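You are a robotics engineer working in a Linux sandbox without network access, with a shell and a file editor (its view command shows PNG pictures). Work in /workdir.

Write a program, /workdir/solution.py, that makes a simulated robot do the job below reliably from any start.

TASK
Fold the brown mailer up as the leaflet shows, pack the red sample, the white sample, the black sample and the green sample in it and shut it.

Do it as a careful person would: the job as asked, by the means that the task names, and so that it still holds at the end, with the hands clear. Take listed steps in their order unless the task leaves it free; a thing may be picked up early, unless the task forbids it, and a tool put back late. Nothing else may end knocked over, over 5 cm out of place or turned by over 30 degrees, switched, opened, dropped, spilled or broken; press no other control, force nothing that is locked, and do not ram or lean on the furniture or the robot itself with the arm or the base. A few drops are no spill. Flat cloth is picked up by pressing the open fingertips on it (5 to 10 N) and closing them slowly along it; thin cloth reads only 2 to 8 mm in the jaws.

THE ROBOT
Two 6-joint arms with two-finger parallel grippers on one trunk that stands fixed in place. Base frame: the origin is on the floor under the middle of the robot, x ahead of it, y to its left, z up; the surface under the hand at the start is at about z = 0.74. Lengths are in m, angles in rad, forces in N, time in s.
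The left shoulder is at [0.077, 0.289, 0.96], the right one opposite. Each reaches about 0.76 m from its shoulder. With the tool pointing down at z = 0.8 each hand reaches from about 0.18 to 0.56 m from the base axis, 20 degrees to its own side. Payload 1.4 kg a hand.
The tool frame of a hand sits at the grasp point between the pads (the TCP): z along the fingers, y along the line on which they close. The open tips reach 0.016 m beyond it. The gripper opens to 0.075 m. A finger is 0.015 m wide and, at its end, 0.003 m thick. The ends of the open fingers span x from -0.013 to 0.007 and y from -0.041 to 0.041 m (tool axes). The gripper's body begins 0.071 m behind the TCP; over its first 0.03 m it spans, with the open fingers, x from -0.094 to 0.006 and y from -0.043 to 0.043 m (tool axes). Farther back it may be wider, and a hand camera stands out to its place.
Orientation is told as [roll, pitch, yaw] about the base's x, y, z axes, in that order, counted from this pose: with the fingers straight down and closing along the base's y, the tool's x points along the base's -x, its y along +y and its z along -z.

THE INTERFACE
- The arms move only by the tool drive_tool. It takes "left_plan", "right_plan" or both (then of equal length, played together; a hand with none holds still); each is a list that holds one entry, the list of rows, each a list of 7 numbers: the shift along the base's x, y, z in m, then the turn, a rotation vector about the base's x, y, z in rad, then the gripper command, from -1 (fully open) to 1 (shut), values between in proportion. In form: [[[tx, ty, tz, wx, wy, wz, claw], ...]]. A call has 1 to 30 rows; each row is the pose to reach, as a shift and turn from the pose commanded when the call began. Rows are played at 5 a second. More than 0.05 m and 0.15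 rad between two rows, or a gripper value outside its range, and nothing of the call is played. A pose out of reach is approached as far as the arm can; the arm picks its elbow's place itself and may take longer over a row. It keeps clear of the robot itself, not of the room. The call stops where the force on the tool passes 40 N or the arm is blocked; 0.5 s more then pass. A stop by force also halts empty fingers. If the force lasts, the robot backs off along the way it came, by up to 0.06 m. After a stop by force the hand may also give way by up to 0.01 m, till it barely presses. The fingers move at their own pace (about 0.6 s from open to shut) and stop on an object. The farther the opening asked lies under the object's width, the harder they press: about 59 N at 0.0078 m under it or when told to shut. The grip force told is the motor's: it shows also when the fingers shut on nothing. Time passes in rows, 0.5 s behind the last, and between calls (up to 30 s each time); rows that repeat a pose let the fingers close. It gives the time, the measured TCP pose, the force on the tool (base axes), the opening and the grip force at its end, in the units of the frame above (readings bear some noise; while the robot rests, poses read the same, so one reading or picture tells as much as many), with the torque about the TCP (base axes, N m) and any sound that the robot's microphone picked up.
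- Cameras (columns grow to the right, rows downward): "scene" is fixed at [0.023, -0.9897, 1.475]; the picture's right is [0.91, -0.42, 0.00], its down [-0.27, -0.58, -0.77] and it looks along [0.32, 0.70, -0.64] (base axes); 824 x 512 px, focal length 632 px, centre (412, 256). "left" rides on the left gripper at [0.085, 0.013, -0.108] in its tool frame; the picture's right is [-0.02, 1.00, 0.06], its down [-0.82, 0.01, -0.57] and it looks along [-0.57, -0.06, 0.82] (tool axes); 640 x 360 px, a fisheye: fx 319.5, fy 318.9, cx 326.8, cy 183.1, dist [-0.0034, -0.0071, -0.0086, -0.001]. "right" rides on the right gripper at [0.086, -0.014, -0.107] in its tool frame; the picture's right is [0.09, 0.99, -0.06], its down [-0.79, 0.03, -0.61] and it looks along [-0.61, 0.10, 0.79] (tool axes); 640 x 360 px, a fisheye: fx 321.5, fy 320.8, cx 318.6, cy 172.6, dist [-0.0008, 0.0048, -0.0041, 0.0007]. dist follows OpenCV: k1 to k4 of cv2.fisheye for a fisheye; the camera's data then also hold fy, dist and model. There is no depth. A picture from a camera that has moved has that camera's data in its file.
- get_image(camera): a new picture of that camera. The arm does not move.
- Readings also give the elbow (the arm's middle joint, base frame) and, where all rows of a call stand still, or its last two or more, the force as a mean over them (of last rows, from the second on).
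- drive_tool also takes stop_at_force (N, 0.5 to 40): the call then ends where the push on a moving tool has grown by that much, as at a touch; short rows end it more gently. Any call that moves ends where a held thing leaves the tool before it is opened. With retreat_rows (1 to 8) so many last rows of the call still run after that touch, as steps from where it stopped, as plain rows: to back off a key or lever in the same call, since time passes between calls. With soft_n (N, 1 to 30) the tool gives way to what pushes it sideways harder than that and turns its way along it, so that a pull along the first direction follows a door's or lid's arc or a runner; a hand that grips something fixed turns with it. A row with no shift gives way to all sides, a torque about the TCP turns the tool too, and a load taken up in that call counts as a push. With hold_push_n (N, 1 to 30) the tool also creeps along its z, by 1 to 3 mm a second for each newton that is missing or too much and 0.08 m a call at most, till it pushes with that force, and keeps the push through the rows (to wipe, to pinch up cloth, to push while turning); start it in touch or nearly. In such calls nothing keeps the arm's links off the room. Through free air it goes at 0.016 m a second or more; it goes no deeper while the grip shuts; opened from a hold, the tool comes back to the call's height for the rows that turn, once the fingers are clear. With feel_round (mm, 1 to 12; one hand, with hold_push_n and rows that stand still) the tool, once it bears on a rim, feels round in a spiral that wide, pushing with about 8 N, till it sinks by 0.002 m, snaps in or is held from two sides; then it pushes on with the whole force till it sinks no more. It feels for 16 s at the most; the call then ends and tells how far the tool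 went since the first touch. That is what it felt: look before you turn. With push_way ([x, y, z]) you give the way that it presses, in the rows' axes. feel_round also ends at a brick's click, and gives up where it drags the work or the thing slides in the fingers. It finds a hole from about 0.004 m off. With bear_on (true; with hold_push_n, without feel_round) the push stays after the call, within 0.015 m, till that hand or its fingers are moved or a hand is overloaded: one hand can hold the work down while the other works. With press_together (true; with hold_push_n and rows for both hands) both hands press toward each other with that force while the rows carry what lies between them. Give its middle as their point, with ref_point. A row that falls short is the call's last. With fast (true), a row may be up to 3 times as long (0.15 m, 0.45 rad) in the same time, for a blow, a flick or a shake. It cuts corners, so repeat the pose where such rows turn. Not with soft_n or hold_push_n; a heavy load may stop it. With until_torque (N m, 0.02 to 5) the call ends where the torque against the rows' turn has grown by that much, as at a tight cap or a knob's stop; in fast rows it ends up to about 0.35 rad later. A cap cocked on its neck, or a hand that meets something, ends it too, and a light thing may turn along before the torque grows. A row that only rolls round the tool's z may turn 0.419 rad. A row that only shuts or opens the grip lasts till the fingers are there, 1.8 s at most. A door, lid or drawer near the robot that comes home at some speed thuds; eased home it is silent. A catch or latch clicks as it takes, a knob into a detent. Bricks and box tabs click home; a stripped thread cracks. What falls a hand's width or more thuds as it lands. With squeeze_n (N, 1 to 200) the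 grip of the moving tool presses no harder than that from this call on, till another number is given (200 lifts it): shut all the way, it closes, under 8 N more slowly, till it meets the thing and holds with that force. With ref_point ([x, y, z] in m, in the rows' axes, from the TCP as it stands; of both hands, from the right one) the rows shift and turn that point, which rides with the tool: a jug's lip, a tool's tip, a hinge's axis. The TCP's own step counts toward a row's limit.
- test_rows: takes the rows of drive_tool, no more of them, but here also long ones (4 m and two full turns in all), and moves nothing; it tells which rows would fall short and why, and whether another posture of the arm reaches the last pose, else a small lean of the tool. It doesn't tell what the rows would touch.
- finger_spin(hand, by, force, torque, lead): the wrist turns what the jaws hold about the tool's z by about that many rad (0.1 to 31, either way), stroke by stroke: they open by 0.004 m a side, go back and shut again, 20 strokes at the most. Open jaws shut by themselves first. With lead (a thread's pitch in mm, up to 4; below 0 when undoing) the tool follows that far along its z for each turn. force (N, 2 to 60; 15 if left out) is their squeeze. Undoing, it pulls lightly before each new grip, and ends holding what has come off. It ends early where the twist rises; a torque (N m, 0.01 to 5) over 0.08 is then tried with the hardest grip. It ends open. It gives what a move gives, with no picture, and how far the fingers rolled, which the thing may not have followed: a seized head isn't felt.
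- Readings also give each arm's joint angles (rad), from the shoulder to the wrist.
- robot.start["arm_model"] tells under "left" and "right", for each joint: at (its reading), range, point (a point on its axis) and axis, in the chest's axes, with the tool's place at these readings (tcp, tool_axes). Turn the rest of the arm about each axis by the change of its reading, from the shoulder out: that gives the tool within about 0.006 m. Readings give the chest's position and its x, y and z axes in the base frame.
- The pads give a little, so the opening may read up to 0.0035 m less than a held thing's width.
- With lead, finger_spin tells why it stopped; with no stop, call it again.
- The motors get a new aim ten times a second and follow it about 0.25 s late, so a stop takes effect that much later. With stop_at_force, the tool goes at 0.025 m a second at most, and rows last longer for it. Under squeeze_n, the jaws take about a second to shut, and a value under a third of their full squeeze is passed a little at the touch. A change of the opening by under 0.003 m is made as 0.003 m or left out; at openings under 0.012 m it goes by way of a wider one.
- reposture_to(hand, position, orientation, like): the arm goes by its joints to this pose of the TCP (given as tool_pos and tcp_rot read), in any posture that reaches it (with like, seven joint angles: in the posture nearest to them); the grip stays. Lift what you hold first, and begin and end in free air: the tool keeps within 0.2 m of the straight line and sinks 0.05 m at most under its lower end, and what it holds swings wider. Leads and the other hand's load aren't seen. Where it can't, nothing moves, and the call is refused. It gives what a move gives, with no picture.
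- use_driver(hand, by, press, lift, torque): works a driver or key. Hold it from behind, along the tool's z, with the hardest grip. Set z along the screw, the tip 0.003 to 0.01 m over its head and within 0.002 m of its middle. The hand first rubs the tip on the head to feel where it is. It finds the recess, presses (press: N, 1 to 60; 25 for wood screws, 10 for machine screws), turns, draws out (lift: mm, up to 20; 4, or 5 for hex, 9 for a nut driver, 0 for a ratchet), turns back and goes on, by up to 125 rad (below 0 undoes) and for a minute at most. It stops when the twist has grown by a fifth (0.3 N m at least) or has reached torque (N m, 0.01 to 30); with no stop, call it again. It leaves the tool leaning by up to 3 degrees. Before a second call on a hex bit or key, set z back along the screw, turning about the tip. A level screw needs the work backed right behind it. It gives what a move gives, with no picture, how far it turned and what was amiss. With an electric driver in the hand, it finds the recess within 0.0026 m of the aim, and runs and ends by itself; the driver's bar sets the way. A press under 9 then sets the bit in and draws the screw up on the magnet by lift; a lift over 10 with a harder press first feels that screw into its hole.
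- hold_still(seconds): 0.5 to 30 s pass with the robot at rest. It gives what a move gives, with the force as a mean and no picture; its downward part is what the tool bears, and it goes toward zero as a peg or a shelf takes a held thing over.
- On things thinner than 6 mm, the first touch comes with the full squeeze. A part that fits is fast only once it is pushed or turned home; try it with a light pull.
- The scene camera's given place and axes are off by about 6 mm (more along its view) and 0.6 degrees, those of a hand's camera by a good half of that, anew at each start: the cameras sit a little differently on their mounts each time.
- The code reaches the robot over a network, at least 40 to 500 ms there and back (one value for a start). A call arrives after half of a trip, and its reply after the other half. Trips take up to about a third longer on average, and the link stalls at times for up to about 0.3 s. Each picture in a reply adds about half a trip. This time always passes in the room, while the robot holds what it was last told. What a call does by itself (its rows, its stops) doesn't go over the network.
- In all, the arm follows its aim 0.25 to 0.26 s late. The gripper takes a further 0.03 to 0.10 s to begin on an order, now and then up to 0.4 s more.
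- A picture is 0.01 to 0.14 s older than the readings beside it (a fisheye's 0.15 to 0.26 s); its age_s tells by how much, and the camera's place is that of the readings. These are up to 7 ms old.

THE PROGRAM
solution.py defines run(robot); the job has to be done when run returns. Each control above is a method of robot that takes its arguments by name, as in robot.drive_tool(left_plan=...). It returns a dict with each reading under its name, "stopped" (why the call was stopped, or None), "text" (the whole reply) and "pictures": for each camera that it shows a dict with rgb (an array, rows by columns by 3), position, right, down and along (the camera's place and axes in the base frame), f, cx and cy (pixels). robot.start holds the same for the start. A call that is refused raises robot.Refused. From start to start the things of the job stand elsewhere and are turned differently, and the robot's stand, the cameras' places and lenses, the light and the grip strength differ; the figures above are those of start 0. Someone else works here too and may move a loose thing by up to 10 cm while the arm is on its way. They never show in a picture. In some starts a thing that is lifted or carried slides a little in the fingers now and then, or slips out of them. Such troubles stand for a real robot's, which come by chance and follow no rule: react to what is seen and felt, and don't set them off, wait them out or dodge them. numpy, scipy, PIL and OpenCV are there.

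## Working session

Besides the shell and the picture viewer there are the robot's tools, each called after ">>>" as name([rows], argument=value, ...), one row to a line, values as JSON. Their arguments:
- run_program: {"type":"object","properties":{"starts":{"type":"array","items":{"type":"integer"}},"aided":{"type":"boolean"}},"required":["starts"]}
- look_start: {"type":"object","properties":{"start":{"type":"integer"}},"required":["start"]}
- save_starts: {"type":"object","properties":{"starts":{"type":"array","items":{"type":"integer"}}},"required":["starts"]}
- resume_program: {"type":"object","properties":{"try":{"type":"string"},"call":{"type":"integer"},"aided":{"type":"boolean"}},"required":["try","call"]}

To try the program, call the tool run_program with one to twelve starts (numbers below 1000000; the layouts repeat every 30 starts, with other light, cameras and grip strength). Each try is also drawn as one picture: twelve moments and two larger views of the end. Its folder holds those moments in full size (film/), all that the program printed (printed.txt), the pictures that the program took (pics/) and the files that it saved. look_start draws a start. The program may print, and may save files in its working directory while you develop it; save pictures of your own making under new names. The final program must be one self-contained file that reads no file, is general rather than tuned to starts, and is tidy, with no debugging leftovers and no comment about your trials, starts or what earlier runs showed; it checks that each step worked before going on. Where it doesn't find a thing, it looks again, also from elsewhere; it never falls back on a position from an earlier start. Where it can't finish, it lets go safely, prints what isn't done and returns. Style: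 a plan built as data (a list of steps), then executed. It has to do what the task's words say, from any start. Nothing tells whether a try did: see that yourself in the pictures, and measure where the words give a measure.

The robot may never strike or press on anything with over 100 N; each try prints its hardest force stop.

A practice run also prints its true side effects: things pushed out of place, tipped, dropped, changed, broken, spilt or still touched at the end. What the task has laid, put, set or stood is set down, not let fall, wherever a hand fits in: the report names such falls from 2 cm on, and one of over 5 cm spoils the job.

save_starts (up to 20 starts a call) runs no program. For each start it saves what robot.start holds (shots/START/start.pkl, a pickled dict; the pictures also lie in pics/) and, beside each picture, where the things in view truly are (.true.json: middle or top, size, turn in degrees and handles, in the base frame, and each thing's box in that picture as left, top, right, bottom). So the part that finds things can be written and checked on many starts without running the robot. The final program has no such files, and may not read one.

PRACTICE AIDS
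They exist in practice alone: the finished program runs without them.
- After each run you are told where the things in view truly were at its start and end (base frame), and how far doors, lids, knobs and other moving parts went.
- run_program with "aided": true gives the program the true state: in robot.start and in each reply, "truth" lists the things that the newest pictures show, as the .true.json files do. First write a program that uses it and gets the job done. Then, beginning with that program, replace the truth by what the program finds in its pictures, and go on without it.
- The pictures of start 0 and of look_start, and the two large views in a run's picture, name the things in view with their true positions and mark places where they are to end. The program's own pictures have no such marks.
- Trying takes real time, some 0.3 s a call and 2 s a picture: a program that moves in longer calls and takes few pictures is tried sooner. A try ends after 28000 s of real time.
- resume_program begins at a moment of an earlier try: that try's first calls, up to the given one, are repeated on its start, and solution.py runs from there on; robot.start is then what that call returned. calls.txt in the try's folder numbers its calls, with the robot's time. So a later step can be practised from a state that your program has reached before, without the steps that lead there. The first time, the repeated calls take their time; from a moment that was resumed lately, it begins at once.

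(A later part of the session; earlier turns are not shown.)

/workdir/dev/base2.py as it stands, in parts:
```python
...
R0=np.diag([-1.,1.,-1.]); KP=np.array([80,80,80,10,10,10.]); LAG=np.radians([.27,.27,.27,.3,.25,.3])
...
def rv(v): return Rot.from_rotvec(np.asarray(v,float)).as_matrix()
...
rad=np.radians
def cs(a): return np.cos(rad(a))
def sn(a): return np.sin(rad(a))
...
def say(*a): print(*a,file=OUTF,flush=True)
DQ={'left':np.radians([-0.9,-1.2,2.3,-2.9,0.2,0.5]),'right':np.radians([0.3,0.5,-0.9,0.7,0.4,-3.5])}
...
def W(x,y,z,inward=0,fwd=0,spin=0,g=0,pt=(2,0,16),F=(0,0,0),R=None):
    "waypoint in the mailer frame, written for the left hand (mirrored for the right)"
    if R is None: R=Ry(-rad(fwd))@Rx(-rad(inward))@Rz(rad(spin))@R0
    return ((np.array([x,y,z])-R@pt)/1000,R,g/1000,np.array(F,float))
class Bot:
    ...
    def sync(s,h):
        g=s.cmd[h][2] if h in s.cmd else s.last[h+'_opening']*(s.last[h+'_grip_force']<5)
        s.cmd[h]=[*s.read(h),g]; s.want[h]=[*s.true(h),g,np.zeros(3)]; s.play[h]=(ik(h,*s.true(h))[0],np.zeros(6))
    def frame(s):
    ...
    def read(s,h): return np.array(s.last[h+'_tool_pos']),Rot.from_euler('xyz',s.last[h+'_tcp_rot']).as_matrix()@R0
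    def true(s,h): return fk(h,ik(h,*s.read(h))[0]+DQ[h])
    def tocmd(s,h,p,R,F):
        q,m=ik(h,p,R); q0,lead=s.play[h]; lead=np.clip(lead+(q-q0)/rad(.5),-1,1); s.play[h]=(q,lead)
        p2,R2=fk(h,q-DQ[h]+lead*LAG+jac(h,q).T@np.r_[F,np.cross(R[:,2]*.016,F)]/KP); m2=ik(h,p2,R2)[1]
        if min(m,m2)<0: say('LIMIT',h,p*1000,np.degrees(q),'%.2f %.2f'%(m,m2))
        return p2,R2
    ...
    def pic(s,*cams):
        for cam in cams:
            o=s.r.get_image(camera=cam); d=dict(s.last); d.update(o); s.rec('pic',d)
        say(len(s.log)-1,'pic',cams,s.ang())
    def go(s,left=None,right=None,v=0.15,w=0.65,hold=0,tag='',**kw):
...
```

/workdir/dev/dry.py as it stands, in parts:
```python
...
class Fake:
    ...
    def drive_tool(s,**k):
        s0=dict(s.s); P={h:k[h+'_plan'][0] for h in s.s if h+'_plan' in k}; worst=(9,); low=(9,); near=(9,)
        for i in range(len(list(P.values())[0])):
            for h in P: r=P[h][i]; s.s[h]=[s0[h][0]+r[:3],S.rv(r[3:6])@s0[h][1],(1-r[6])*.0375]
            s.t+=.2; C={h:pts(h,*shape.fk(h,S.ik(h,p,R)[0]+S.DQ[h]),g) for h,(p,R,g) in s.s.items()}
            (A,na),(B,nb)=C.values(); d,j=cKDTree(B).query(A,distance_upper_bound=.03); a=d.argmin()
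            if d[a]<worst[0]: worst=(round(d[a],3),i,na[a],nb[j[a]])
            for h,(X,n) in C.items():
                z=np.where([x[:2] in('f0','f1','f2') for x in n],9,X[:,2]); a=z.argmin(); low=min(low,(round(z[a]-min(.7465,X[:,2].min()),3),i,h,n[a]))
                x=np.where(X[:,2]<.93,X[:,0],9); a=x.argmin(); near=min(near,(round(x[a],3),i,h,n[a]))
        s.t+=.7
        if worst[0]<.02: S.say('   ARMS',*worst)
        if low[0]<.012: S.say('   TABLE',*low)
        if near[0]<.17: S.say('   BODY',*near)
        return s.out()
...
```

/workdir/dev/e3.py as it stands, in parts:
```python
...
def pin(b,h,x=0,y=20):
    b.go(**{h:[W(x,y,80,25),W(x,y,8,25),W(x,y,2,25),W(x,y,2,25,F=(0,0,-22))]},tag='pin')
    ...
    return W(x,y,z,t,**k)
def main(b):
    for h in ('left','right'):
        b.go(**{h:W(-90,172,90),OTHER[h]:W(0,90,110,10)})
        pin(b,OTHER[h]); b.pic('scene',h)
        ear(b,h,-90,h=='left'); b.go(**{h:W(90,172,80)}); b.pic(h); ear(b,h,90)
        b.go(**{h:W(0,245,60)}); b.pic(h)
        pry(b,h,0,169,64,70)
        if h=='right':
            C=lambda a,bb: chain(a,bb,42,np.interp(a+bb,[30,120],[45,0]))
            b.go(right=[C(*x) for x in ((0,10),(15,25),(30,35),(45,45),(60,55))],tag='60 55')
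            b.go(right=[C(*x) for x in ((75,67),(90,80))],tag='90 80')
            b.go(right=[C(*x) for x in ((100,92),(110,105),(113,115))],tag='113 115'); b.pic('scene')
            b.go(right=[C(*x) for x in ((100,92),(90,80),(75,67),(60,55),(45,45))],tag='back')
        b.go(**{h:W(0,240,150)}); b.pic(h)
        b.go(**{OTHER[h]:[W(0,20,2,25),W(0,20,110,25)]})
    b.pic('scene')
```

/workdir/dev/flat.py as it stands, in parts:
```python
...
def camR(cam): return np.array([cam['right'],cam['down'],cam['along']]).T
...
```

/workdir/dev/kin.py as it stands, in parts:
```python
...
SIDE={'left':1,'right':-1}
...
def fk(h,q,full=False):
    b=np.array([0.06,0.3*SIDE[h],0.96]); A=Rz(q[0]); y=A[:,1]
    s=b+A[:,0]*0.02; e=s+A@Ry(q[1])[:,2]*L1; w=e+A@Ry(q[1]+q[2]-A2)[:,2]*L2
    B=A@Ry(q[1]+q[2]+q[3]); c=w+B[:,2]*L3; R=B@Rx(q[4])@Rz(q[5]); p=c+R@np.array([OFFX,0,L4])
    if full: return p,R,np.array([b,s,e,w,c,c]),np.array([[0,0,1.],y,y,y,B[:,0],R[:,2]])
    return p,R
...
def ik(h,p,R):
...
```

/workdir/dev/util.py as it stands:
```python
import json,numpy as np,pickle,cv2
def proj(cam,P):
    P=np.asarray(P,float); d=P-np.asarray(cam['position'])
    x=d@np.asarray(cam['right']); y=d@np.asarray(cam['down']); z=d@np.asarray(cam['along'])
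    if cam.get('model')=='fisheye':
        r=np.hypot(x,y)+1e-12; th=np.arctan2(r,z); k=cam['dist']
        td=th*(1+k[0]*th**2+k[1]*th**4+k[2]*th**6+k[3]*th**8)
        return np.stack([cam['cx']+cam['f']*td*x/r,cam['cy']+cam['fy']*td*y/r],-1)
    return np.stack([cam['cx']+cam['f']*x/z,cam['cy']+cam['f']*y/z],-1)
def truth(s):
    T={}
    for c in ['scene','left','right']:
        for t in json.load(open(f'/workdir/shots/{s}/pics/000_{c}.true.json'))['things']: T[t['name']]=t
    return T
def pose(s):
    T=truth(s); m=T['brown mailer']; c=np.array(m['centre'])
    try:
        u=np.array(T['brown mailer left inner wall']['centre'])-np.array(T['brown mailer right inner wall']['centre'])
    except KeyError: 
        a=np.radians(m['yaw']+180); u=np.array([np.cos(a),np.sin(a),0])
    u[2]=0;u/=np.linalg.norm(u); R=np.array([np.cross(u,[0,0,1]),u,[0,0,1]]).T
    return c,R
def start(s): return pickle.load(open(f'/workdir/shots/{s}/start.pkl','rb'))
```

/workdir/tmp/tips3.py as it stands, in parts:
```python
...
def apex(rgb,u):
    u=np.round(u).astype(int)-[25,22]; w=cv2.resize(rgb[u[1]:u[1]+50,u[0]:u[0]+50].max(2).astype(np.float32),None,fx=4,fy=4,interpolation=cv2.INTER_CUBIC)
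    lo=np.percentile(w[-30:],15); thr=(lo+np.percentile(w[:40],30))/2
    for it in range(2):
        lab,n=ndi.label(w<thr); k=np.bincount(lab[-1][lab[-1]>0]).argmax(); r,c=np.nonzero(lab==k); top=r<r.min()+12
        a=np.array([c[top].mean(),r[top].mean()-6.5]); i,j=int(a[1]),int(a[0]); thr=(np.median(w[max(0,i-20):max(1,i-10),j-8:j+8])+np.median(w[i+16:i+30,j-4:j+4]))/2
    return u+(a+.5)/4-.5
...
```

>>> run_program(starts=[8,38,68], aided=true)

```text
start 8: the program ran to its end; ended at 106 s after 74 calls; force stops 0; side effects: none; picture: runs/013_start8/film.png
truly, at the start (base frame, m): brown mailer middle [0.391, -0.007, 0.748], turned -92.0 degrees; red sample middle [0.28, 0.346, 0.756], turned 0.0 degrees; brown mailer inside top [0.395, -0.007, 0.75], turned -92.0 degrees; white sample middle [0.41, -0.377, 0.756], turned -148.0 degrees; black sample middle [0.283, -0.264, 0.756], turned 177.0 degrees; green sample middle [0.507, 0.285, 0.756], turned -67.0 degrees; brown mailer left front ear middle [0.302, 0.125, 0.748], turned to -0.0 degrees (shut 90.0, open 0.0); brown mailer right front ear middle [0.293, -0.132, 0.748], turned to -0.0 degrees (shut 90.0, open 0.0); brown mailer right outer wall middle [0.387, -0.142, 0.748], turned to 0.0 degrees (shut 90.0, open 0.0); brown mailer right wall top middle [0.386, -0.176, 0.748], turned to 0.0 degrees (shut 90.0, open 0.0); brown mailer left outer wall middle [0.396, 0.128, 0.748], turned to 0.0 degrees (shut 90.0, open 0.0); brown mailer left wall top middle [0.397, 0.163, 0.748], turned to 0.0 degrees (shut 90.0, open 0.0); brown mailer right inner wall middle [0.385, -0.211, 0.748], turned to 0.0 degrees (shut 90.0, open 0.0); brown mailer left inner wall middle [0.398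, 0.197, 0.748], turned to 0.0 degrees (shut 90.0, open 0.0); brown mailer front wall middle [0.296, -0.003, 0.748], turned to 0.0 degrees (shut 90.0, open 0.0); brown mailer right back ear middle [0.481, -0.138, 0.748], turned to 0.0 degrees (shut 90.0, open 0.0)
truly, at the end (base frame, m): brown mailer middle [0.391, -0.007, 0.748], turned -92.0 degrees; red sample middle [0.28, 0.346, 0.756], turned 0.0 degrees; brown mailer inside top [0.395, -0.007, 0.75], turned -92.0 degrees; white sample middle [0.41, -0.377, 0.756], turned -148.0 degrees; black sample middle [0.283, -0.264, 0.756], turned 177.0 degrees; green sample middle [0.507, 0.285, 0.756], turned -67.0 degrees; brown mailer right front ear middle [0.293, -0.132, 0.748], turned to -0.0 degrees (shut 90.0, open 0.0); brown mailer front wall middle [0.296, -0.003, 0.748], turned to 0.0 degrees (shut 90.0, open 0.0); brown mailer right outer wall middle [0.387, -0.142, 0.748], turned to 0.0 degrees (shut 90.0, open 0.0); brown mailer right wall top middle [0.386, -0.176, 0.748], turned to 0.0 degrees (shut 90.0, open 0.0); brown mailer right inner wall middle [0.385, -0.211, 0.748], turned to 0.0 degrees (shut 90.0, open 0.0); brown mailer right back ear middle [0.481, -0.138, 0.748], turned to 0.0 degrees (shut 90.0, open 0.0); brown mailer back wall middle [0.487, -0.01, 0.748], turned to -0.0 degrees (shut 90.0, open 0.0); brown mailer left front ear middle [0.302, 0.125, 0.748], turned to -0.0 degrees (shut 90.0, open 0.0); brown mailer left inner wall middle [0.398, 0.197, 0.748], turned to 0.0 degrees (shut 90.0, open 0.0); brown mailer left outer wall middle [0.396, 0.128, 0.748], turned to 0.0 degrees (shut 90.0, open 0.0)
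truly, parts that move: brown mailer left front ear turns from 90 (shut) to 0 (open) degrees: -0 at the start, -0 to -0 on the way, -0 at the end; brown mailer right front ear turns from 90 (shut) to 0 (open) degrees: -0 at the start, -0 to -0 on the way, -0 at the end; brown mailer right outer wall turns from 90 (shut) to 0 (open) degrees: 0 at the start, 0 to 0 on the way, 0 at the end; brown mailer right wall top turns from 90 (shut) to 0 (open) degrees: 0 at the start, 0 to 0 on the way, 0 at the end; brown mailer left outer wall turns from 90 (shut) to 0 (open) degrees: 0 at the start, 0 to 0 on the way, 0 at the end; brown mailer left wall top turns from 90 (shut) to 0 (open) degrees: 0 at the start, 0 to 0 on the way, 0 at the end; brown mailer right inner wall turns from 90 (shut) to 0 (open) degrees: 0 at the start, 0 to 0 on the way, 0 at the end; brown mailer left inner wall turns from 90 (shut) to 0 (open) degrees: 0 at the start, 0 to 0 on the way, 0 at the end

start 38: the program ran to its end; ended at 115 s after 74 calls; force stops 0; side effects: none; picture: runs/013_start38/film.png
truly, at the start (base frame, m): brown mailer middle [0.391, -0.007, 0.748], turned -92.0 degrees; red sample middle [0.28, 0.346, 0.756], turned 0.0 degrees; brown mailer inside top [0.395, -0.007, 0.75], turned -92.0 degrees; white sample middle [0.41, -0.377, 0.756], turned -148.0 degrees; black sample middle [0.283, -0.264, 0.756], turned 177.0 degrees; green sample middle [0.507, 0.285, 0.756], turned -67.0 degrees; brown mailer right front ear middle [0.293, -0.132, 0.748], turned to -0.0 degrees (shut 90.0, open 0.0); brown mailer right outer wall middle [0.387, -0.142, 0.748], turned to 0.0 degrees (shut 90.0, open 0.0); brown mailer right wall top middle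 [0.386, -0.176, 0.748], turned to 0.0 degrees (shut 90.0, open 0.0); brown mailer left front ear middle [0.302, 0.125, 0.748], turned to -0.0 degrees (shut 90.0, open 0.0); brown mailer front wall middle [0.296, -0.003, 0.748], turned to 0.0 degrees (shut 90.0, open 0.0); brown mailer right inner wall middle [0.385, -0.211, 0.748], turned to 0.0 degrees (shut 90.0, open 0.0); brown mailer left outer wall middle [0.396, 0.128, 0.748], turned to 0.0 degrees (shut 90.0, open 0.0); brown mailer left wall top middle [0.397, 0.163, 0.748], turned to 0.0 degrees (shut 90.0, open 0.0); brown mailer left inner wall middle [0.398, 0.197, 0.748], turned to 0.0 degrees (shut 90.0, open 0.0); brown mailer right back ear middle [0.481, -0.138, 0.748], turned to 0.0 degrees (shut 90.0, open 0.0)
truly, at the end (base frame, m): brown mailer middle [0.391, -0.007, 0.748], turned -92.0 degrees; red sample middle [0.28, 0.346, 0.756], turned 0.0 degrees; brown mailer inside top [0.395, -0.007, 0.75], turned -92.0 degrees; white sample middle [0.41, -0.377, 0.756], turned -148.0 degrees; black sample middle [0.283, -0.264, 0.756], turned 177.0 degrees; green sample middle [0.507, 0.285, 0.756], turned -67.0 degrees; brown mailer right front ear middle [0.293, -0.132, 0.748], turned to -0.0 degrees (shut 90.0, open 0.0); brown mailer front wall middle [0.296, -0.003, 0.748], turned to 0.0 degrees (shut 90.0, open 0.0); brown mailer right outer wall middle [0.387, -0.142, 0.748], turned to 0.0 degrees (shut 90.0, open 0.0); brown mailer right wall top middle [0.386, -0.176, 0.748], turned to 0.0 degrees (shut 90.0, open 0.0); brown mailer right inner wall middle [0.385, -0.211, 0.748], turned to 0.0 degrees (shut 90.0, open 0.0); brown mailer right back ear middle [0.481, -0.138, 0.748],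 turned to 0.0 degrees (shut 90.0, open 0.0); brown mailer back wall middle [0.487, -0.01, 0.748], turned to -0.0 degrees (shut 90.0, open 0.0); brown mailer left front ear middle [0.302, 0.125, 0.748], turned to -0.0 degrees (shut 90.0, open 0.0); brown mailer left inner wall middle [0.398, 0.197, 0.748], turned to 0.0 degrees (shut 90.0, open 0.0); brown mailer left outer wall middle [0.396, 0.128, 0.748], turned to 0.0 degrees (shut 90.0, open 0.0)
truly, parts that move: brown mailer right front ear turns from 90 (shut) to 0 (open) degrees: -0 at the start, -0 to -0 on the way, -0 at the end; brown mailer right outer wall turns from 90 (shut) to 0 (open) degrees: 0 at the start, 0 to 0 on the way, 0 at the end; brown mailer right wall top turns from 90 (shut) to 0 (open) degrees: 0 at the start, 0 to 0 on the way, 0 at the end; brown mailer left front ear turns from 90 (shut) to 0 (open) degrees: -0 at the start, -0 to -0 on the way, -0 at the end; brown mailer front wall turns from 90 (shut) to 0 (open) degrees: 0 at the start, 0 to 0 on the way, 0 at the end; brown mailer right inner wall turns from 90 (shut) to 0 (open) degrees: 0 at the start, 0 to 0 on the way, 0 at the end; brown mailer left outer wall turns from 90 (shut) to 0 (open) degrees: 0 at the start, 0 to 0 on the way, 0 at the end; brown mailer left wall top turns from 90 (shut) to 0 (open) degrees: 0 at the start, 0 to 0 on the way, 0 at the end

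start 68: the program ran to its end; ended at 130 s after 74 calls; force stops 0; side effects: none; picture: runs/013_start68/film.png
truly, at the start (base frame, m): brown mailer middle [0.391, -0.007, 0.748], turned -92.0 degrees; red sample middle [0.28, 0.346, 0.756], turned 0.0 degrees; brown mailer inside top [0.395, -0.007, 0.75], turned -92.0 degrees; white sample middle [0.41, -0.377, 0.756], turned -148.0 degrees; black sample middle [0.283, -0.264, 0.756], turned 177.0 degrees; green sample middle [0.507, 0.285, 0.756], turned -67.0 degrees; brown mailer right front ear middle [0.293, -0.132, 0.748], turned to -0.0 degrees (shut 90.0, open 0.0); brown mailer right outer wall middle [0.387, -0.142, 0.748], turned to 0.0 degrees (shut 90.0, open 0.0); brown mailer right wall top middle [0.386, -0.176, 0.748], turned to 0.0 degrees (shut 90.0, open 0.0); brown mailer left front ear middle [0.302, 0.125, 0.748], turned to -0.0 degrees (shut 90.0, open 0.0); brown mailer front wall middle [0.296, -0.003, 0.748], turned to 0.0 degrees (shut 90.0, open 0.0); brown mailer right inner wall middle [0.385, -0.211, 0.748], turned to 0.0 degrees (shut 90.0, open 0.0); brown mailer left outer wall middle [0.396, 0.128, 0.748], turned to 0.0 degrees (shut 90.0, open 0.0); brown mailer left wall top middle [0.397, 0.163, 0.748], turned to 0.0 degrees (shut 90.0, open 0.0); brown mailer left inner wall middle [0.398, 0.197, 0.748], turned to 0.0 degrees (shut 90.0, open 0.0); brown mailer right back ear middle [0.481, -0.138, 0.748], turned to 0.0 degrees (shut 90.0, open 0.0)
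truly, at the end (base frame, m): brown mailer middle [0.391, -0.007, 0.748], turned -92.0 degrees; red sample middle [0.28, 0.346, 0.756], turned 0.0 degrees; brown mailer inside top [0.395, -0.007, 0.75], turned -92.0 degrees; white sample middle [0.41, -0.377, 0.756], turned -148.0 degrees; black sample middle [0.283, -0.264, 0.756], turned 177.0 degrees; green sample middle [0.507, 0.285, 0.756], turned -67.0 degrees; brown mailer right front ear middle [0.293, -0.132, 0.748], turned to -0.0 degrees (shut 90.0, open 0.0); brown mailer front wall middle [0.296, -0.003, 0.748], turned to 0.0 degrees (shut 90.0, open 0.0); brown mailer right outer wall middle [0.387, -0.142, 0.748], turned to 0.0 degrees (shut 90.0, open 0.0); brown mailer right wall top middle [0.386, -0.176, 0.748], turned to 0.0 degrees (shut 90.0, open 0.0); brown mailer right inner wall middle [0.385, -0.211, 0.748], turned to 0.0 degrees (shut 90.0, open 0.0); brown mailer right back ear middle [0.481, -0.138, 0.748], turned to 0.0 degrees (shut 90.0, open 0.0); brown mailer back wall middle [0.487, -0.01, 0.748], turned to -0.0 degrees (shut 90.0, open 0.0); brown mailer left front ear middle [0.302, 0.125, 0.748], turned to -0.0 degrees (shut 90.0, open 0.0); brown mailer left inner wall middle [0.398, 0.197, 0.748], turned to 0.0 degrees (shut 90.0, open 0.0); brown mailer left outer wall middle [0.396, 0.128, 0.748], turned to 0.0 degrees (shut 90.0, open 0.0)
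truly, parts that move: brown mailer right front ear turns from 90 (shut) to 0 (open) degrees: -0 at the start, -0 to -0 on the way, -0 at the end; brown mailer right outer wall turns from 90 (shut) to 0 (open) degrees: 0 at the start, 0 to 0 on the way, 0 at the end; brown mailer right wall top turns from 90 (shut) to 0 (open) degrees: 0 at the start, 0 to 0 on the way, 0 at the end; brown mailer left front ear turns from 90 (shut) to 0 (open) degrees: -0 at the start, -0 to -0 on the way, -0 at the end; brown mailer front wall turns from 90 (shut) to 0 (open) degrees: 0 at the start, 0 to 0 on the way, 0 at the end; brown mailer right inner wall turns from 90 (shut) to 0 (open) degrees: 0 at the start, 0 to 0 on the way, 0 at the end; brown mailer left outer wall turns from 90 (shut) to 0 (open) degrees: 0 at the start, 0 to 0 on the way, 0 at the end; brown mailer left wall top turns from 90 (shut) to 0 (open) degrees: 0 at the start, 0 to 0 on the way, 0 at the end
```

```bash
cd /workdir; ls runs; grep -v pic runs/01[345]*/out.txt | head
```

```text
003_start8
004_start8
005_start8
006_start8
007_start8
008_start8
009_start8
010_start8
011_start8
012_start8
013_start38
013_start68
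013_start8
```

```bash
cd /workdir && cat > tmp/cal3.py <<'E'
import sys,os; sys.path[:0]=['dev','tmp']
from util import *; from flat import *; from kin import *; from tips3 import apex
np.set_printoptions(precision=2,suppress=True,linewidth=200)
c,R=pose(8); R0=np.diag([-1.,1,-1]); rv=lambda v:Rot.from_rotvec(v).as_matrix()
def grav(h,q):
    p,R,P,Ax=fk(h,q,True); ms=[(1.2,(P[1]+P[2])/2,1),(0.9,(P[2]+P[3])/2,2),(0.45,(P[3]+P[4])/2,3),(0.4,P[4],4),(0.6,P[4]+R@[0.005,0,.08],5)]
    return np.array([sum(np.cross(c-P[j],[0,0,-9.81*m])@Ax[j] for m,c,k in ms if k>=j) for j in range(6)])
for s in (8,38,68):
  f='tmp/cal%d.pkl'%s
  if not os.path.exists(f):
    L=pickle.load(open('runs/013_start%d/log.pkl'%s,'rb')); out={'left':[],'right':[]}; tips={}
    for d in L[1:]:
      for h,cam in d['pictures'].items():
        F=fit(cam,c,R); p=np.array(d[h+'_tool_pos']); Rt=Rot.from_euler('xyz',d[h+'_tcp_rot']).as_matrix()@R0
        P=np.array([[.0075,sg*(d[h+'_opening']/2+.0015),.015] for sg in (-1,1)])
        try: tips.setdefault(h,[]).append([apex(cam['rgb'],u) for u in proj(cam,p+P@Rt.T)])
        except Exception: pass
        if F is None or F['ok'].sum()<60 or F['sd'][:3].max()>.001 or np.median(abs(F['r'][F['ok']]))>.4: continue
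        q=ik(h,p,Rt)[0]; cm={k:v for k,v in F['cam'].items() if k!='rgb'}
        out[h].append((q,Rt.T@(cam['position']-p),Rt.T@camR(cam),cm,ik(h,*d['cmd'][h][:2])[0]-q,P))
    pickle.dump((out,tips),open(f,'wb'))
  out,tips=pickle.load(open(f,'rb'))
  for h in out:
    D=out[h]; U=np.median(tips[h],0); G=np.array([grav(h,d[0]) for d in D])
    def res(x,show=False):
        o=[];e=[];J=[]
        for (q,cp,cR,cm,lag,P),g in zip(D,G):
            qq=q+x[:6]+x[12:18]*(g-G.mean(0))+x[18:24]*np.tanh(g/0.05)+x[24:30]*np.tanh(lag/.002); p2,R2=fk(h,qq)
            cp2=cp+x[6:9]; cR2=rv(x[9:12])@cR; Rm=camR(cm)@cR2.T; pm=cm['position']-Rm@cp2
            o.append(np.r_[(p2-pm)*1000,np.degrees(Rot.from_matrix(R2@Rm.T).as_rotvec())*4]); J.append(np.degrees(ik(h,pm,Rm)[0]-qq))
        if show: print('    rms',np.sqrt(np.mean(np.array(o)**2,0))[:3],'max',np.abs(o).max(0)[:3],'joint',np.std(J,0))
        return np.r_[np.ravel(o),(proj(cm,pm+P@Rm.T)-U).ravel()*3,x[:6]/.04,x[6:9]/.004,x[9:12]/.006,x[12:18]/S1,x[18:24]/S2,x[24:30]/S3]
    print(s,h,len(D),np.std(tips[h],0).ravel())
    for S1,S2,S3 in ((1e-6,1e-6,1e-6),(.01,.01,.01)):
        x=least_squares(res,np.zeros(30)).x; print('  ',np.degrees(x[:6]),x[6:9]*1000,np.degrees(x[9:12]),*(np.degrees(x[12:]).reshape(3,6) if S1>1e-3 else [])); res(x,True)
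E
python tmp/cal3.py
```

```text
8 left 14 [6.35 5.12 6.64 6.  ]
   [-0.51 -1.89  2.8  -3.47  0.09  0.93] [-7.   -3.03  5.94] [-0.35  0.17  0.27]
    rms [1.67 2.02 2.78] max [4.16 4.4  4.88] joint [0.34 0.58 0.93 0.87 0.27 0.4 ]
   [-0.61 -2.02  2.61 -3.27 -0.05  0.72] [-7.29 -2.63  6.22] [-0.2   0.25  0.32] [ 0.    0.22 -0.26  0.4   0.07  0.04] [-0.   -0.13  0.16  0.2   0.27  0.8 ] [-0.01 -0.01 -0.02 -0.    0.18 -0.07]
    rms [1.27 1.84 1.22] max [2.72 4.71 2.37] joint [0.37 0.62 0.82 0.59 0.41 0.33]
8 right 15 [0.47 0.6  5.35 2.33]
   [ 0.18  0.7  -0.55  0.55  0.91 -3.63] [-0.32 -0.23 -1.98] [ 0.23 -0.18 -0.16]
    rms [1.46 1.65 1.29] max [2.45 3.69 3.1 ] joint [0.33 0.34 0.39 0.41 0.27 0.41]
   [ 0.19  0.72 -0.63  0.61  0.98 -3.58] [-0.25 -0.34 -1.8 ] [ 0.2  -0.25 -0.2 ] [-0.   -0.06  0.03  0.22 -0.48  0.01] [ 0.    0.04 -0.04  0.05 -0.06  0.24] [-0.11  0.11  0.07  0.01 -0.18 -0.04]
    rms [1.26 1.57 1.08] max [1.87 3.23 2.26] joint [0.34 0.3  0.37 0.43 0.24 0.42]
38 left 14 [4.13 3.43 3.34 0.35]
   [-0.5  -2.03  2.77 -3.32  0.08  0.81] [-1.26  1.94  1.56] [ 0.1  0.5 -0.1]
    rms [1.17 2.06 2.41] max [2.13 4.64 4.41] joint [0.38 0.47 0.72 0.76 0.31 0.36]
   [-0.58 -2.02  2.47 -3.02  0.02  0.64] [-1.23  2.38  1.81] [ 0.25  0.47 -0.03] [-0.    0.22 -0.26  0.5   0.34  0.03] [-0.   -0.13  0.15  0.11  0.22  0.61] [-0.08 -0.02 -0.02 -0.01  0.05 -0.04]
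    rms [0.89 2.01 1.03] max [1.46 4.68 2.22] joint [0.41 0.48 0.66 0.57 0.38 0.32]
38 right 18 [1.14 0.48 7.18 1.57]
   [ 0.19  0.63 -0.57  0.63  0.9  -3.52] [ 2.82  2.88 -0.68] [ 0.23 -0.09 -0.16]
    rms [1.54 1.54 1.1 ] max [2.98 3.54 2.08] joint [0.29 0.33 0.5  0.43 0.24 0.33]
   [ 0.21  0.63 -0.58  0.56  0.83 -3.52] [ 2.82  2.81 -0.77] [ 0.22 -0.09 -0.2 ] [ 0.   -0.03  0.07  0.2  -0.78 -0.01] [-0.    0.04 -0.04  0.05  0.14 -0.25] [-0.24  0.02  0.01 -0.09 -0.09 -0.06]
    rms [0.89 1.11 0.93] max [1.62 1.89 1.84] joint [0.2  0.34 0.5  0.46 0.24 0.34]
68 left 12 [6.02 3.21 0.57 0.08]
   [-0.57 -2.14  2.88 -3.33  0.04  0.5 ] [ 2.63  0.73 -1.47] [0.11 0.15 0.27]
    rms [1.14 2.29 2.45] max [2.21 4.66 4.07] joint [0.41 0.5  0.59 0.68 0.33 0.44]
   [-0.65 -2.15  2.58 -3.08  0.02  0.33] [ 2.6   1.08 -1.4 ] [0.23 0.19 0.3 ] [ 0.    0.25 -0.2   0.51  0.45  0.03] [ 0.   -0.13  0.16  0.18  0.23  0.56] [-0.08 -0.02 -0.01 -0.01  0.09 -0.16]
    rms [0.96 2.15 1.02] max [1.51 4.72 1.96] joint [0.45 0.48 0.53 0.43 0.4  0.38]
68 right 16 [7.18 2.86 4.93 0.59]
   [ 0.2   0.71 -0.6   0.61  0.9  -3.51] [ 0.61  4.58 -1.03] [-0.05  0.22 -0.01]
    rms [1.47 1.52 1.19] max [2.64 3.7  2.63] joint [0.29 0.32 0.44 0.4  0.22 0.33]
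   [ 0.16  0.75 -0.67  0.64  0.89 -3.45] [ 0.74  4.4  -1.01] [-0.1   0.16 -0.09] [-0.   -0.04  0.08  0.3  -0.3   0.  ] [-0.    0.05 -0.04  0.06 -0.02  0.08] [-0.23  0.03  0.03 -0.01 -0.19 -0.02]
    rms [0.97 1.12 0.91] max [1.65 2.4  2.24] joint [0.24 0.32 0.44 0.44 0.24 0.33]
numpy/_core/fromnumeric.py:3860: RuntimeWarning: Mean of empty slice.
  return _methods._mean(a, axis=axis, dtype=dtype,
numpy/_core/_methods.py:144: RuntimeWarning: invalid value encountered in divide
  ret = ret.dtype.type(ret / rcount)
```

```bash
cd /workdir && cat > tmp/cal4.py <<'E'
import sys,os; sys.path[:0]=['dev','tmp']
exec(open('tmp/cal3.py').read().split('for s in (8')[0])
for h in ('left','right'):
  DD=[pickle.load(open('tmp/cal%d.pkl'%s,'rb')) for s in (8,38,68)]
  D=[(i,)+d for i,(o,t) in enumerate(DD) for d in o[h]]; U=[np.median(t[h],0) for o,t in DD]
  Q=np.array([d[1] for d in D]); G=np.array([grav(h,q) for q in Q]); Qc=Q-Q.mean(0); LG=np.array([d[5] for d in D])
  FE={'g':(G-G.mean(0),.01),'sg':(np.tanh(G/.05),.01),'lag':(np.tanh(LG/.002),.01),'lin':(Qc,.03),'sq':(Qc**2,.03),'cu':(Qc**3,.03)}
  for use in (['lin'],['lin','g'],['lin','g','sq'],['lin','g','sq','cu'],['lin','g','sq','sg','lag'],['g','base'],['lin','g','sq','sg','lag','base']):
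    base='base' in use; use=[u for u in use if u!='base']
    def res(x,show=False):
        o=[];t={};J=[]; X=x[30:].reshape(-1,6)
        for n,(i,q,cp,cR,cm,lag,P) in enumerate(D):
            qq=q+x[:6]+sum(X[k]*FE[u][0][n] for k,u in enumerate(use)); p2,R2=fk(h,qq); m=x[6+6*i:12+6*i]
            B=rv(x[27:30]); b0=np.array([.06,.3*SIDE[h],.96]); p2=b0+B@(p2-b0)+x[24:27]; R2=B@R2
            cp2=cp+m[:3]; cR2=rv(m[3:])@cR; Rm=camR(cm)@cR2.T; pm=cm['position']-Rm@cp2
            o.append(np.r_[(p2-pm)*1000,np.degrees(Rot.from_matrix(R2@Rm.T).as_rotvec())*4]); t[i]=(cm,pm+P@Rm.T)
        if show: print(h,use,base,'rms',np.sqrt(np.mean(np.array(o)**2,0)),'max',np.abs(o).max(0)[:3])
        return np.r_[np.ravel(o),np.ravel([proj(*t[i])-U[i] for i in t])*3,x[:6]/.04,x[6:24]/np.tile([.004]*3+[.006]*3,3),x[24:30]/(.005 if base else 1e-6),np.ravel([X[k]/FE[u][1] for k,u in enumerate(use)])]
    x=least_squares(res,np.zeros(30+6*len(use)),max_nfev=6).x; res(x,True)
  print(np.degrees(x[:6]),x[24:27]*1000,np.degrees(x[27:30]));print(np.degrees(x[30:]).reshape(-1,6))
E
python tmp/cal4.py
```

```text
left ['lin'] False rms [1.14 1.68 1.2  1.23 0.86 1.13] max [3.04 3.62 2.55]
left ['lin', 'g'] False rms [1.15 1.66 1.16 1.22 0.84 1.11] max [3.03 3.6  2.24]
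left ['lin', 'g', 'sq'] False rms [1.08 1.65 0.94 1.2  0.88 1.1 ] max [2.95 3.36 1.78]
left ['lin', 'g', 'sq', 'cu'] False rms [1.01 1.61 0.9  1.19 0.89 1.06] max [2.71 3.2  1.97]
left ['lin', 'g', 'sq', 'sg', 'lag'] False rms [1.02 1.44 0.89 1.14 0.8  0.73] max [2.7  3.24 1.92]
left ['g'] True rms [0.97 1.34 0.74 0.5  0.48 0.5 ] max [2.11 2.7  2.05]
left ['lin', 'g', 'sq', 'sg', 'lag'] True rms [0.71 1.13 0.47 0.53 0.43 0.39] max [1.57 3.02 1.35]
[ 0.21  0.02  0.15 -2.19  0.5   1.3 ] [-10.64  -0.05  -2.64] [ 0.05 -0.73  0.  ]
[[ 0.38  0.75 -0.18 -0.02  0.11 -0.15]
 [ 0.    0.02 -0.07  0.58  0.23  0.  ]
 [-0.18 -0.34 -0.38  0.47 -0.05 -0.01]
 [-0.    0.    0.01  0.22  0.08  0.06]
 [-0.22 -0.04  0.05  0.02 -0.   -0.08]]
right ['lin'] False rms [1.19 1.3  1.02 1.12 0.64 0.84] max [2.84 3.05 2.54]
right ['lin', 'g'] False rms [1.18 1.27 0.96 1.09 0.55 0.82] max [2.49 3.05 2.33]
right ['lin', 'g', 'sq'] False rms [1.15 1.28 0.95 1.06 0.59 0.8 ] max [2.51 2.94 2.34]
right ['lin', 'g', 'sq', 'cu'] False rms [1.12 1.27 0.87 1.06 0.59 0.78] max [2.2  3.07 1.89]
right ['lin', 'g', 'sq', 'sg', 'lag'] False rms [0.96 1.19 0.93 0.93 0.62 0.72] max [1.86 3.12 2.53]
right ['g'] True rms [1.22 1.19 0.55 0.67 0.39 0.63] max [2.66 2.43 1.2 ]
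right ['lin', 'g', 'sq', 'sg', 'lag'] True rms [0.91 1.15 0.5  0.56 0.35 0.45] max [1.92 3.03 1.33]
[ 0.17  0.34  0.3   0.57  0.48 -3.37] [ 3.99  2.29 -1.89] [-0.04 -0.76  0.  ]
[[ 0.12  0.73 -0.12  0.34  0.4  -0.13]
 [ 0.   -0.08 -0.11  0.81  0.12  0.  ]
 [-0.17  0.26 -0.2   0.34  0.23  0.02]
 [-0.    0.02  0.02  0.08  0.32  0.03]
 [-0.15  0.01  0.04 -0.04 -0.05 -0.04]]
```

```bash
cd /workdir && sed -i "s/  for use in (.*/  for use in (['lin','base'],):/; s/Qc=Q-Q.mean(0)/Qc=Q-QM/; s/^for h in/QM=np.array([0,.7,1.5,.7,0,0])\nfor h in/" tmp/cal4.py && python tmp/cal4.py; python - <<'E'
import sys; sys.path[:0]=['dev']
from util import *
for s in (8,3,5,11): d=start(s); print(d['chest position'],d['chest axes'])
d=start(8)
for h in ('left','right'): print(d['arm_model'][h])
E
```

```text
left ['lin'] True rms [0.96 1.36 0.75 0.53 0.43 0.44] max [2.   2.59 2.11]
[ 0.17  0.12  0.37 -2.41  0.59  1.16] [-10.69   0.13  -1.18] [ 0.21 -0.64  0.  ]
[[-0.15  0.38 -0.17 -0.66 -0.03 -0.1 ]]
right ['lin'] True rms [1.15 1.23 0.58 0.66 0.38 0.54] max [2.66 2.55 1.28]
[ 0.2   0.3   0.19  0.94  0.57 -3.3 ] [ 4.11  2.18 -3.21] [-0.05 -0.75  0.  ]
[[-0.05  0.27 -0.1  -0.4  -0.34 -0.18]]
[-0.0, -0.0, 0.9599] [[1.0, -0.0001, 0.0], [0.0001, 1.0, 0.0], [0.0, 0.0, 1.0]]
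[-0.0001, -0.0, 0.9598] [[1.0, -0.0003, 0.0], [0.0003, 1.0, 0.0], [0.0, 0.0, 1.0]]
[0.0001, -0.0001, 0.96] [[1.0, 0.0, 0.0], [0.0, 1.0, 0.0], [0.0, 0.0, 1.0]]
[-0.0001, -0.0, 0.96] [[1.0, 0.0, 0.0], [0.0, 1.0, 0.0], [0.0, 0.0, 1.0]]
{'at': [0.53285, 0.26285, 0.0, 1.61338, 1.26693, 1.56504, 0.53198], 'range': [[-2.58309, 3.01942], [-1.53589, 2.05949], [0.0, 0.0], [0.03491, 3.05433], [-1.53589, 1.53589], [0.03491, 3.10669], [-2.05949, 2.05949]], 'point': [[0.06, 0.3, -0.0409], [0.0772, 0.2898, 0.0], [0.0772, 0.2898, 0.0], [0.1363, 0.255, 0.2549], [0.3531, 0.1271, 0.2385], [0.3871, 0.1071, 0.1644], [0.3529, 0.127, 0.1292]], 'axis': [[0.0, 0.0, -1.0], [0.508, 0.8614, 0.0], [0.0, 0.0, 0.0], [0.508, 0.8614, 0.0], [0.508, 0.8614, 0.0], [0.8614, -0.508, -0.0016], [0.0043, 0.0041, 1.0]], 'slides': [False, False, False, False, False, False, False], 'tcp': [0.3083, 0.1265, -0.0017], 'tool_axes': [[-1.0, 0.001, 0.0043], [0.0009, 1.0, -0.0041], [-0.0043, -0.0041, -1.0]]}
{'at': [0.53093, 0.25639, 0.0, 1.62001, 1.25943, 1.56626, 0.53093], 'range': [[-2.58309, 3.01942], [-1.53589, 2.05949], [0.0, 0.0], [0.03491, 3.05433], [-1.53589, 1.53589], [0.03491, 3.10669], [-2.05949, 2.05949]], 'point': [[0.06, -0.3, -0.0409], [0.0772, -0.2899, 0.0], [0.0772, -0.2899, 0.0], [0.135, -0.256, 0.2554], [0.352, -0.1285, 0.2389], [0.3865, -0.1083, 0.1651], [0.3525, -0.1281, 0.1296]], 'axis': [[0.0, 0.0, 1.0], [-0.5063, 0.8624, 0.0], [0.0, 0.0, 0.0], [-0.5063, 0.8624, 0.0], [-0.5063, 0.8624, 0.0], [-0.8623, -0.5063, -0.0058], [0.0027, 0.0069, -1.0]], 'slides': [False, False, False, False, False, False, False], 'tcp': [0.3089, -0.1272, -0.0015], 'tool_axes': [[-1.0, 0.0001, -0.0027], [0.0, 1.0, 0.0069], [0.0027, 0.0069, -1.0]]}
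```

```bash
cd /workdir
python - <<'E'
s=open('dev/base2.py').read()
import re
s=re.sub(r"DQ=\{.*\n","""QM=np.array([0,.7,1.5,.7,0,0])
CAL={'left':(rad([.17,.12,.37,-2.41,.59,1.16]),rad([-.15,.38,-.17,-.66,-.03,-.1]),np.array([-10.69,.13,-1.18])/1000,rv(rad([.21,-.64,0]))),
     'right':(rad([.2,.3,.19,.94,.57,-3.3]),rad([-.05,.27,-.1,-.4,-.34,-.18]),np.array([4.11,2.18,-3.21])/1000,rv(rad([-.05,-.75,0])))}
def tfk(h,q):
    dq,gn,t,B=CAL[h]; b0=np.array([.06,.3*SIDE[h],.96]); p,R=fk(h,q+dq+gn*(q-QM)); return b0+B@(p-b0)+t,B@R
def tik(h,p,R):
    dq,gn,t,B=CAL[h]; b0=np.array([.06,.3*SIDE[h],.96]); q,m=ik(h,b0+B.T@(p-t-b0),B.T@R); return q-dq-gn*(q-QM),m
""",s)
s=s.replace("return fk(h,ik(h,*s.read(h))[0]+DQ[h])","return tfk(h,ik(h,*s.read(h))[0])").replace("q,m=ik(h,p,R); q0,lead","q,m=tik(h,p,R); q0,lead").replace("q-DQ[h]+lead","q+lead").replace("(ik(h,*s.true(h))[0],np","(ik(h,*s.read(h))[0],np")
open('dev/base2.py','w').write(s)
s=open('dev/dry.py').read()
s=s.replace("*shape.fk(h,S.ik(h,p,R)[0]+S.DQ[h])","*S.tfk(h,S.ik(h,p,R)[0])")
open('dev/dry.py','w').write(s)
s=open('dev/e3.py').read().split('def main')[0]
open('dev/prim.py','w').write(s)
E
cat > dev/e5.py <<'E'
def main(b):
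    h='left'; b.go(left=W(-90,172,90),right=W(0,90,110,10)); pin(b,'right',-30,0)
    for g,t,F,Fz in ((0,0,4,-2),(0,0,4,-5),(0,0,8,-5),(0,10,4,-5),(0,10,8,-5),(0,18,6,-5),(75,3,4,-5),(75,3,8,-5),(-75,0,6,-5),(-75,-3,6,-5)):
        pt=(2,-3,16) if g==0 else (2,37.5,16) if g>0 else (2,-40.5,16)
        def A(a,r,F=0,Fz=0,dz=0): return W(-90,100+r*cs(a),-1.5+r*sn(a)+dz,t,pt=pt,g=abs(g),F=(0,-F*cs(a),Fz-F*sn(a)))
        say('---',g,t,F,Fz)
        b.go(left=[A(0,70,dz=12),A(0,70,dz=4),A(0,68,Fz=Fz),A(0,68,Fz=Fz),A(0,60,Fz=Fz),A(0,60,F,Fz)],hold=1,tag='touch')
        b.go(left=[A(a,60,F) for a in (0,2,5,10,15)],tag='15')
        b.go(left=[A(a,60,F) for a in (8,0)]+[A(0,70)],tag='dn')
    b.go(left=W(-90,172,60))
    for g,t,F,Fz in ((0,0,6,-5),(0,10,6,-5),(0,10,12,-5),(75,4,6,-5),(75,4,12,-5)):
        pt=(2,-3,16) if g==0 else (2,37.5,16)
        def A(a,r,F=0,Fz=0,dz=0): return W(-64-r*cs(a),85,-1.5+r*sn(a)+dz,0,t,-90,pt=np.array(pt)*[1,-1,1],g=abs(g),F=(F*cs(a),0,Fz-F*sn(a)))
        if (g,t)==(0,0): b.go(right=[W(-30,0,2,25),W(-30,0,30,25)]); pin(b,'right',0,70); b.go(left=A(0,72,dz=40))
        say('--- wall',g,t,F,Fz)
        b.go(left=[A(0,72,dz=12),A(0,72,dz=4),A(0,70,Fz=Fz),A(0,70,Fz=Fz),A(0,62.4,Fz=Fz),A(0,62.4,F,Fz)],hold=1,tag='touch')
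        b.go(left=[A(a,62.4,F) for a in (0,2,5,10,15)],tag='15')
        b.go(left=[A(a,62.4,F) for a in (8,0)]+[A(0,72)],tag='dn')
E
dev/mk dev/prim.py dev/e5.py
```

```text
51 t97 dn l(-1 -2 0|75) 
```

>>> run_program(starts=[8], aided=true)

```text
start 8: the program ran to its end; ended at 92 s after 51 calls; force stops 0; side effects: sample box is still touched; picture: runs/014_start8/film.png
truly, at the start (base frame, m): brown mailer middle [0.391, -0.007, 0.748], turned -92.0 degrees; red sample middle [0.28, 0.346, 0.756], turned 0.0 degrees; brown mailer inside top [0.395, -0.007, 0.75], turned -92.0 degrees; white sample middle [0.41, -0.377, 0.756], turned -148.0 degrees; black sample middle [0.283, -0.264, 0.756], turned 177.0 degrees; green sample middle [0.507, 0.285, 0.756], turned -67.0 degrees; brown mailer left front ear middle [0.302, 0.125, 0.748], turned to -0.0 degrees (shut 90.0, open 0.0); brown mailer right front ear middle [0.293, -0.132, 0.748], turned to -0.0 degrees (shut 90.0, open 0.0); brown mailer right outer wall middle [0.387, -0.142, 0.748], turned to 0.0 degrees (shut 90.0, open 0.0); brown mailer right wall top middle [0.386, -0.176, 0.748], turned to 0.0 degrees (shut 90.0, open 0.0); brown mailer left outer wall middle [0.396, 0.128, 0.748], turned to 0.0 degrees (shut 90.0, open 0.0); brown mailer left wall top middle [0.397, 0.163, 0.748], turned to 0.0 degrees (shut 90.0, open 0.0); brown mailer right inner wall middle [0.385, -0.211, 0.748], turned to 0.0 degrees (shut 90.0, open 0.0); brown mailer left inner wall middle [0.398, 0.197, 0.748], turned to 0.0 degrees (shut 90.0, open 0.0); brown mailer front wall middle [0.296, -0.003, 0.748], turned to 0.0 degrees (shut 90.0, open 0.0); brown mailer right back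 ear middle [0.481, -0.138, 0.748], turned to 0.0 degrees (shut 90.0, open 0.0)
truly, at the end (base frame, m): brown mailer middle [0.412, -0.016, 0.748], turned -101.0 degrees; red sample middle [0.28, 0.346, 0.756], turned 0.0 degrees; brown mailer inside top [0.416, -0.016, 0.75], turned -101.0 degrees; white sample middle [0.41, -0.377, 0.756], turned -148.0 degrees; black sample middle [0.283, -0.264, 0.756], turned 177.0 degrees; green sample middle [0.507, 0.285, 0.756], turned -67.0 degrees; brown mailer right outer wall middle [0.387, -0.148, 0.748], turned to 0.0 degrees (shut 90.0, open 0.0); brown mailer left front ear middle [0.343, 0.128, 0.749], turned to 1.0 degrees (shut 90.0, open 0.0); brown mailer front wall middle [0.318, 0.002, 0.749], turned to 0.4 degrees (shut 90.0, open 0.0); brown mailer right wall top middle [0.381, -0.183, 0.748], turned to -0.0 degrees (shut 90.0, open 0.0); brown mailer right front ear middle [0.296, -0.125, 0.749], turned to 0.1 degrees (shut 90.0, open 0.0); brown mailer right back ear middle [0.481, -0.159, 0.748], turned to 0.0 degrees (shut 90.0, open 0.0); brown mailer back wall middle [0.506, -0.033, 0.748], turned to 0.0 degrees (shut 90.0, open 0.0); brown mailer right inner wall middle [0.374, -0.216, 0.748], turned to -0.0 degrees (shut 90.0, open 0.0); brown mailer left outer wall middle [0.437, 0.117, 0.748], turned to 0.0 degrees (shut 90.0, open 0.0); brown mailer left wall top middle [0.443, 0.151, 0.748], turned to 0.0 degrees (shut 90.0, open 0.0)
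truly, parts that move: brown mailer left front ear turns from 90 (shut) to 0 (open) degrees: -0 at the start, -0 to 14.3 on the way, 1 at the end; brown mailer right front ear turns from 90 (shut) to 0 (open) degrees: -0 at the start, -0 to 0.1 on the way, 0.1 at the end; brown mailer right outer wall turns from 90 (shut) to 0 (open) degrees: 0 at the start, 0 to 0.1 on the way, 0 at the end; brown mailer right wall top turns from 90 (shut) to 0 (open) degrees: 0 at the start, 0 to 0 on the way, -0 at the end; brown mailer left outer wall turns from 90 (shut) to 0 (open) degrees: 0 at the start, 0 to 0 on the way, 0 at the end; brown mailer left wall top turns from 90 (shut) to 0 (open) degrees: 0 at the start, 0 to 0 on the way, 0 at the end; brown mailer right inner wall turns from 90 (shut) to 0 (open) degrees: 0 at the start, 0 to 0 on the way, -0 at the end; brown mailer left inner wall turns from 90 (shut) to 0 (open) degrees: 0 at the start, 0 to 0 on the way, -0 at the end
```

```bash
cd /workdir && cat $(ls -d runs/*/ | tail -1)out.txt | sed 's/^[0-9]* t[0-9]* //' | tr '\n' ';' | sed 's/;---/\n/g'
```

```text
pin r(-2 4 -5|0) @[0.391, -0.007, 0.748] -92.0 0
 0 0 4 -2;touch l(2 -3 -0|0) ;15 l(2 -2 -3|0) LFE12;dn l(-1 1 -0|0) LFE1
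 0 0 4 -5;touch l(-0 1 -1|0) ;15 l(0 -3 -2|0) LFE14;dn l(-4 0 -0|0) LFE1
 0 0 8 -5;touch l(2 -5 -0|0) @[0.392, -0.008, 0.748] -92.0 0;15 l(2 -5 -2|0) LFE14;dn l(-0 4 -1|0) LFE1
 0 10 4 -5;touch l(-1 9 0|0) ;15 l(0 -13 2|0) LFE0;dn l(2 -1 1|0) 
 0 10 8 -5;touch l(3 -6 1|0) @[0.392, -0.008, 0.748] -91.0 0;15 l(3 -6 -0|0) LFE14;dn l(1 -1 1|0) LFE1
 0 18 6 -5;touch l(2 -7 1|0) LFE0 @[0.392, -0.009, 0.748] -91.0 0;15 l(2 -6 -1|0) LFE13;dn l(-0 -2 1|0) LFE1
 75 3 4 -5;touch l(1 1 -1|75) ;15 l(1 -5 -2|75) LFE13;dn l(-3 -0 -0|75) LFE1
 75 3 8 -5;touch l(0 -7 0|75) ;15 l(1 -6 -3|75) LFE13;dn l(1 2 -0|75) LFE1
 -75 0 6 -5;touch l(1 -5 -0|75) ;15 l(2 -6 -2|75) LFE14;dn l(-1 0 -1|75) LFE1
 -75 -3 6 -5;touch l(5 -6 -1|74) LFE0;15 l(5 -6 -2|75) LFE14;dn l(1 2 -0|75) LFE1;pin r(-3 4 -5|0) 
 wall 0 0 6 -5;touch l(7 -1 0|0) @[0.395, -0.01, 0.748] -93.0 0;15 l(29 -10 3|0) @[0.396, -0.01, 0.748] -93.0 0;dn l(4 -4 2|0) 
 wall 0 10 6 -5;touch l(25 -10 5|0) @[0.397, -0.01, 0.748] -93.0 0;15 l(33 -11 9|0) ;dn l(2 0 2|0) 
 wall 0 10 12 -5;touch l(64 -21 20|0) @[0.397, -0.011, 0.748] -94.0 0;15 l(65 -21 22|0) ;dn l(2 -2 1|0) 
 wall 75 4 6 -5;touch l(-0 -0 -0|75) ;15 l(22 -5 -2|75) @[0.399, -0.011, 0.748] -94.0 0;dn l(7 -2 2|75) 
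 wall 75 4 12 -5;touch l(24 4 3|75) @[0.405, -0.013, 0.748] -97.0 0;15 l(67 -21 19|75) @[0.412, -0.016, 0.748] -101.0 0;dn l(1 -1 1|75) ;
```

```bash
cd /workdir && cat > dev/prim.py <<'E'
OTHER={'left':'right','right':'left'}
def arc(x,y0,z0,a,r,t=0,F=0,Fz=0,dz=0,**k):
    return W(x,y0+r*cs(a),z0+r*sn(a)+dz,t,fwd=10*(x>50),pt=(2,-3,16),F=(0,-F*cs(a),Fz-F*sn(a)),**k)
def pin(b,h,x=0,y=20):
    b.go(**{h:[W(x,y,80,25),W(x,y,8,25),W(x,y,2,25),W(x,y,2,25,F=(0,0,-24))]},tag='pin')
def turn(b,h,x,y0,r,sweep,F=6,z0=0):
    A=lambda *a,**k: arc(x,y0,-1.5,*a,**k)
    b.go(**{h:[A(0,r+7,5,dz=30),A(0,r+7,5,dz=6),A(0,r+6,5,Fz=-2),A(0,r+6,5,Fz=-2),A(0,r,5,F,-2.5),A(0,r,5,F,-2.5),A(0,r,5,F,-1),A(2,r,5,F)]+[A(a,r,5-.25*a,F) for a in (7,16,27,38,50)]},tag='pry')
    b.go(**{h:[arc(x,y0,z0,a,rr,-7,F=f) for a,rr,f in sweep]},tag='sweep')
def ear(b,h,x):
    turn(b,h,x,100,60,[(65,53,3),(85,46,0),(110,44,0),(135,44,0),(158,44,0),(174,44,0)])
    A=lambda a,**k: arc(x,100,0,a,44,**k)
    b.go(**{h:[A(174,Fz=-6)]*4+[A(a) for a in (160,135,110,90,70)]+[W(x,168,45,fwd=10*(x>50))]},tag='back')
def curl(b,h):
    turn(b,h,0,169,64,[(65,56,3),(85,49,1),(110,44,0),(135,40,0),(158,37,0),(176,35,0)],z0=3)
    A=lambda a,**k: arc(0,168,7,a,38,**k)
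    b.go(**{h:[A(178,Fz=-6)]*15},tag='flat')
    b.go(**{h:[A(a) for a in (160,135,110,90,70)]+[W(0,195,30)]},tag='back')
def main(b):
    for h in ('left','right'):
        b.go(**{h:W(-90,168,90),OTHER[h]:W(0,90,110,10)})
        pin(b,OTHER[h]); ear(b,h,-90); ear(b,h,90)
        if h=='right':
            b.go(right=W(0,240,60)); b.pic(h); curl(b,h); b.pic(h)
            turn(b,h,0,103.2,69,[(65,55,2),(85,50,0),(100,50,0)])
            b.go(right=[arc(0,103.2,0,a,50) for a in (90,70)]+[arc(0,103.2,0,50,65),arc(0,103.2,0,35,85)],tag='back')
        b.go(**{h:W(0,220,130)}); b.pic(h)
        b.go(**{OTHER[h]:[W(0,20,2,25),W(0,20,110,25)]})
    b.pic('scene')
E
dev/mk dev/prim.py
```

```text
33 pic ('scene',) 
```

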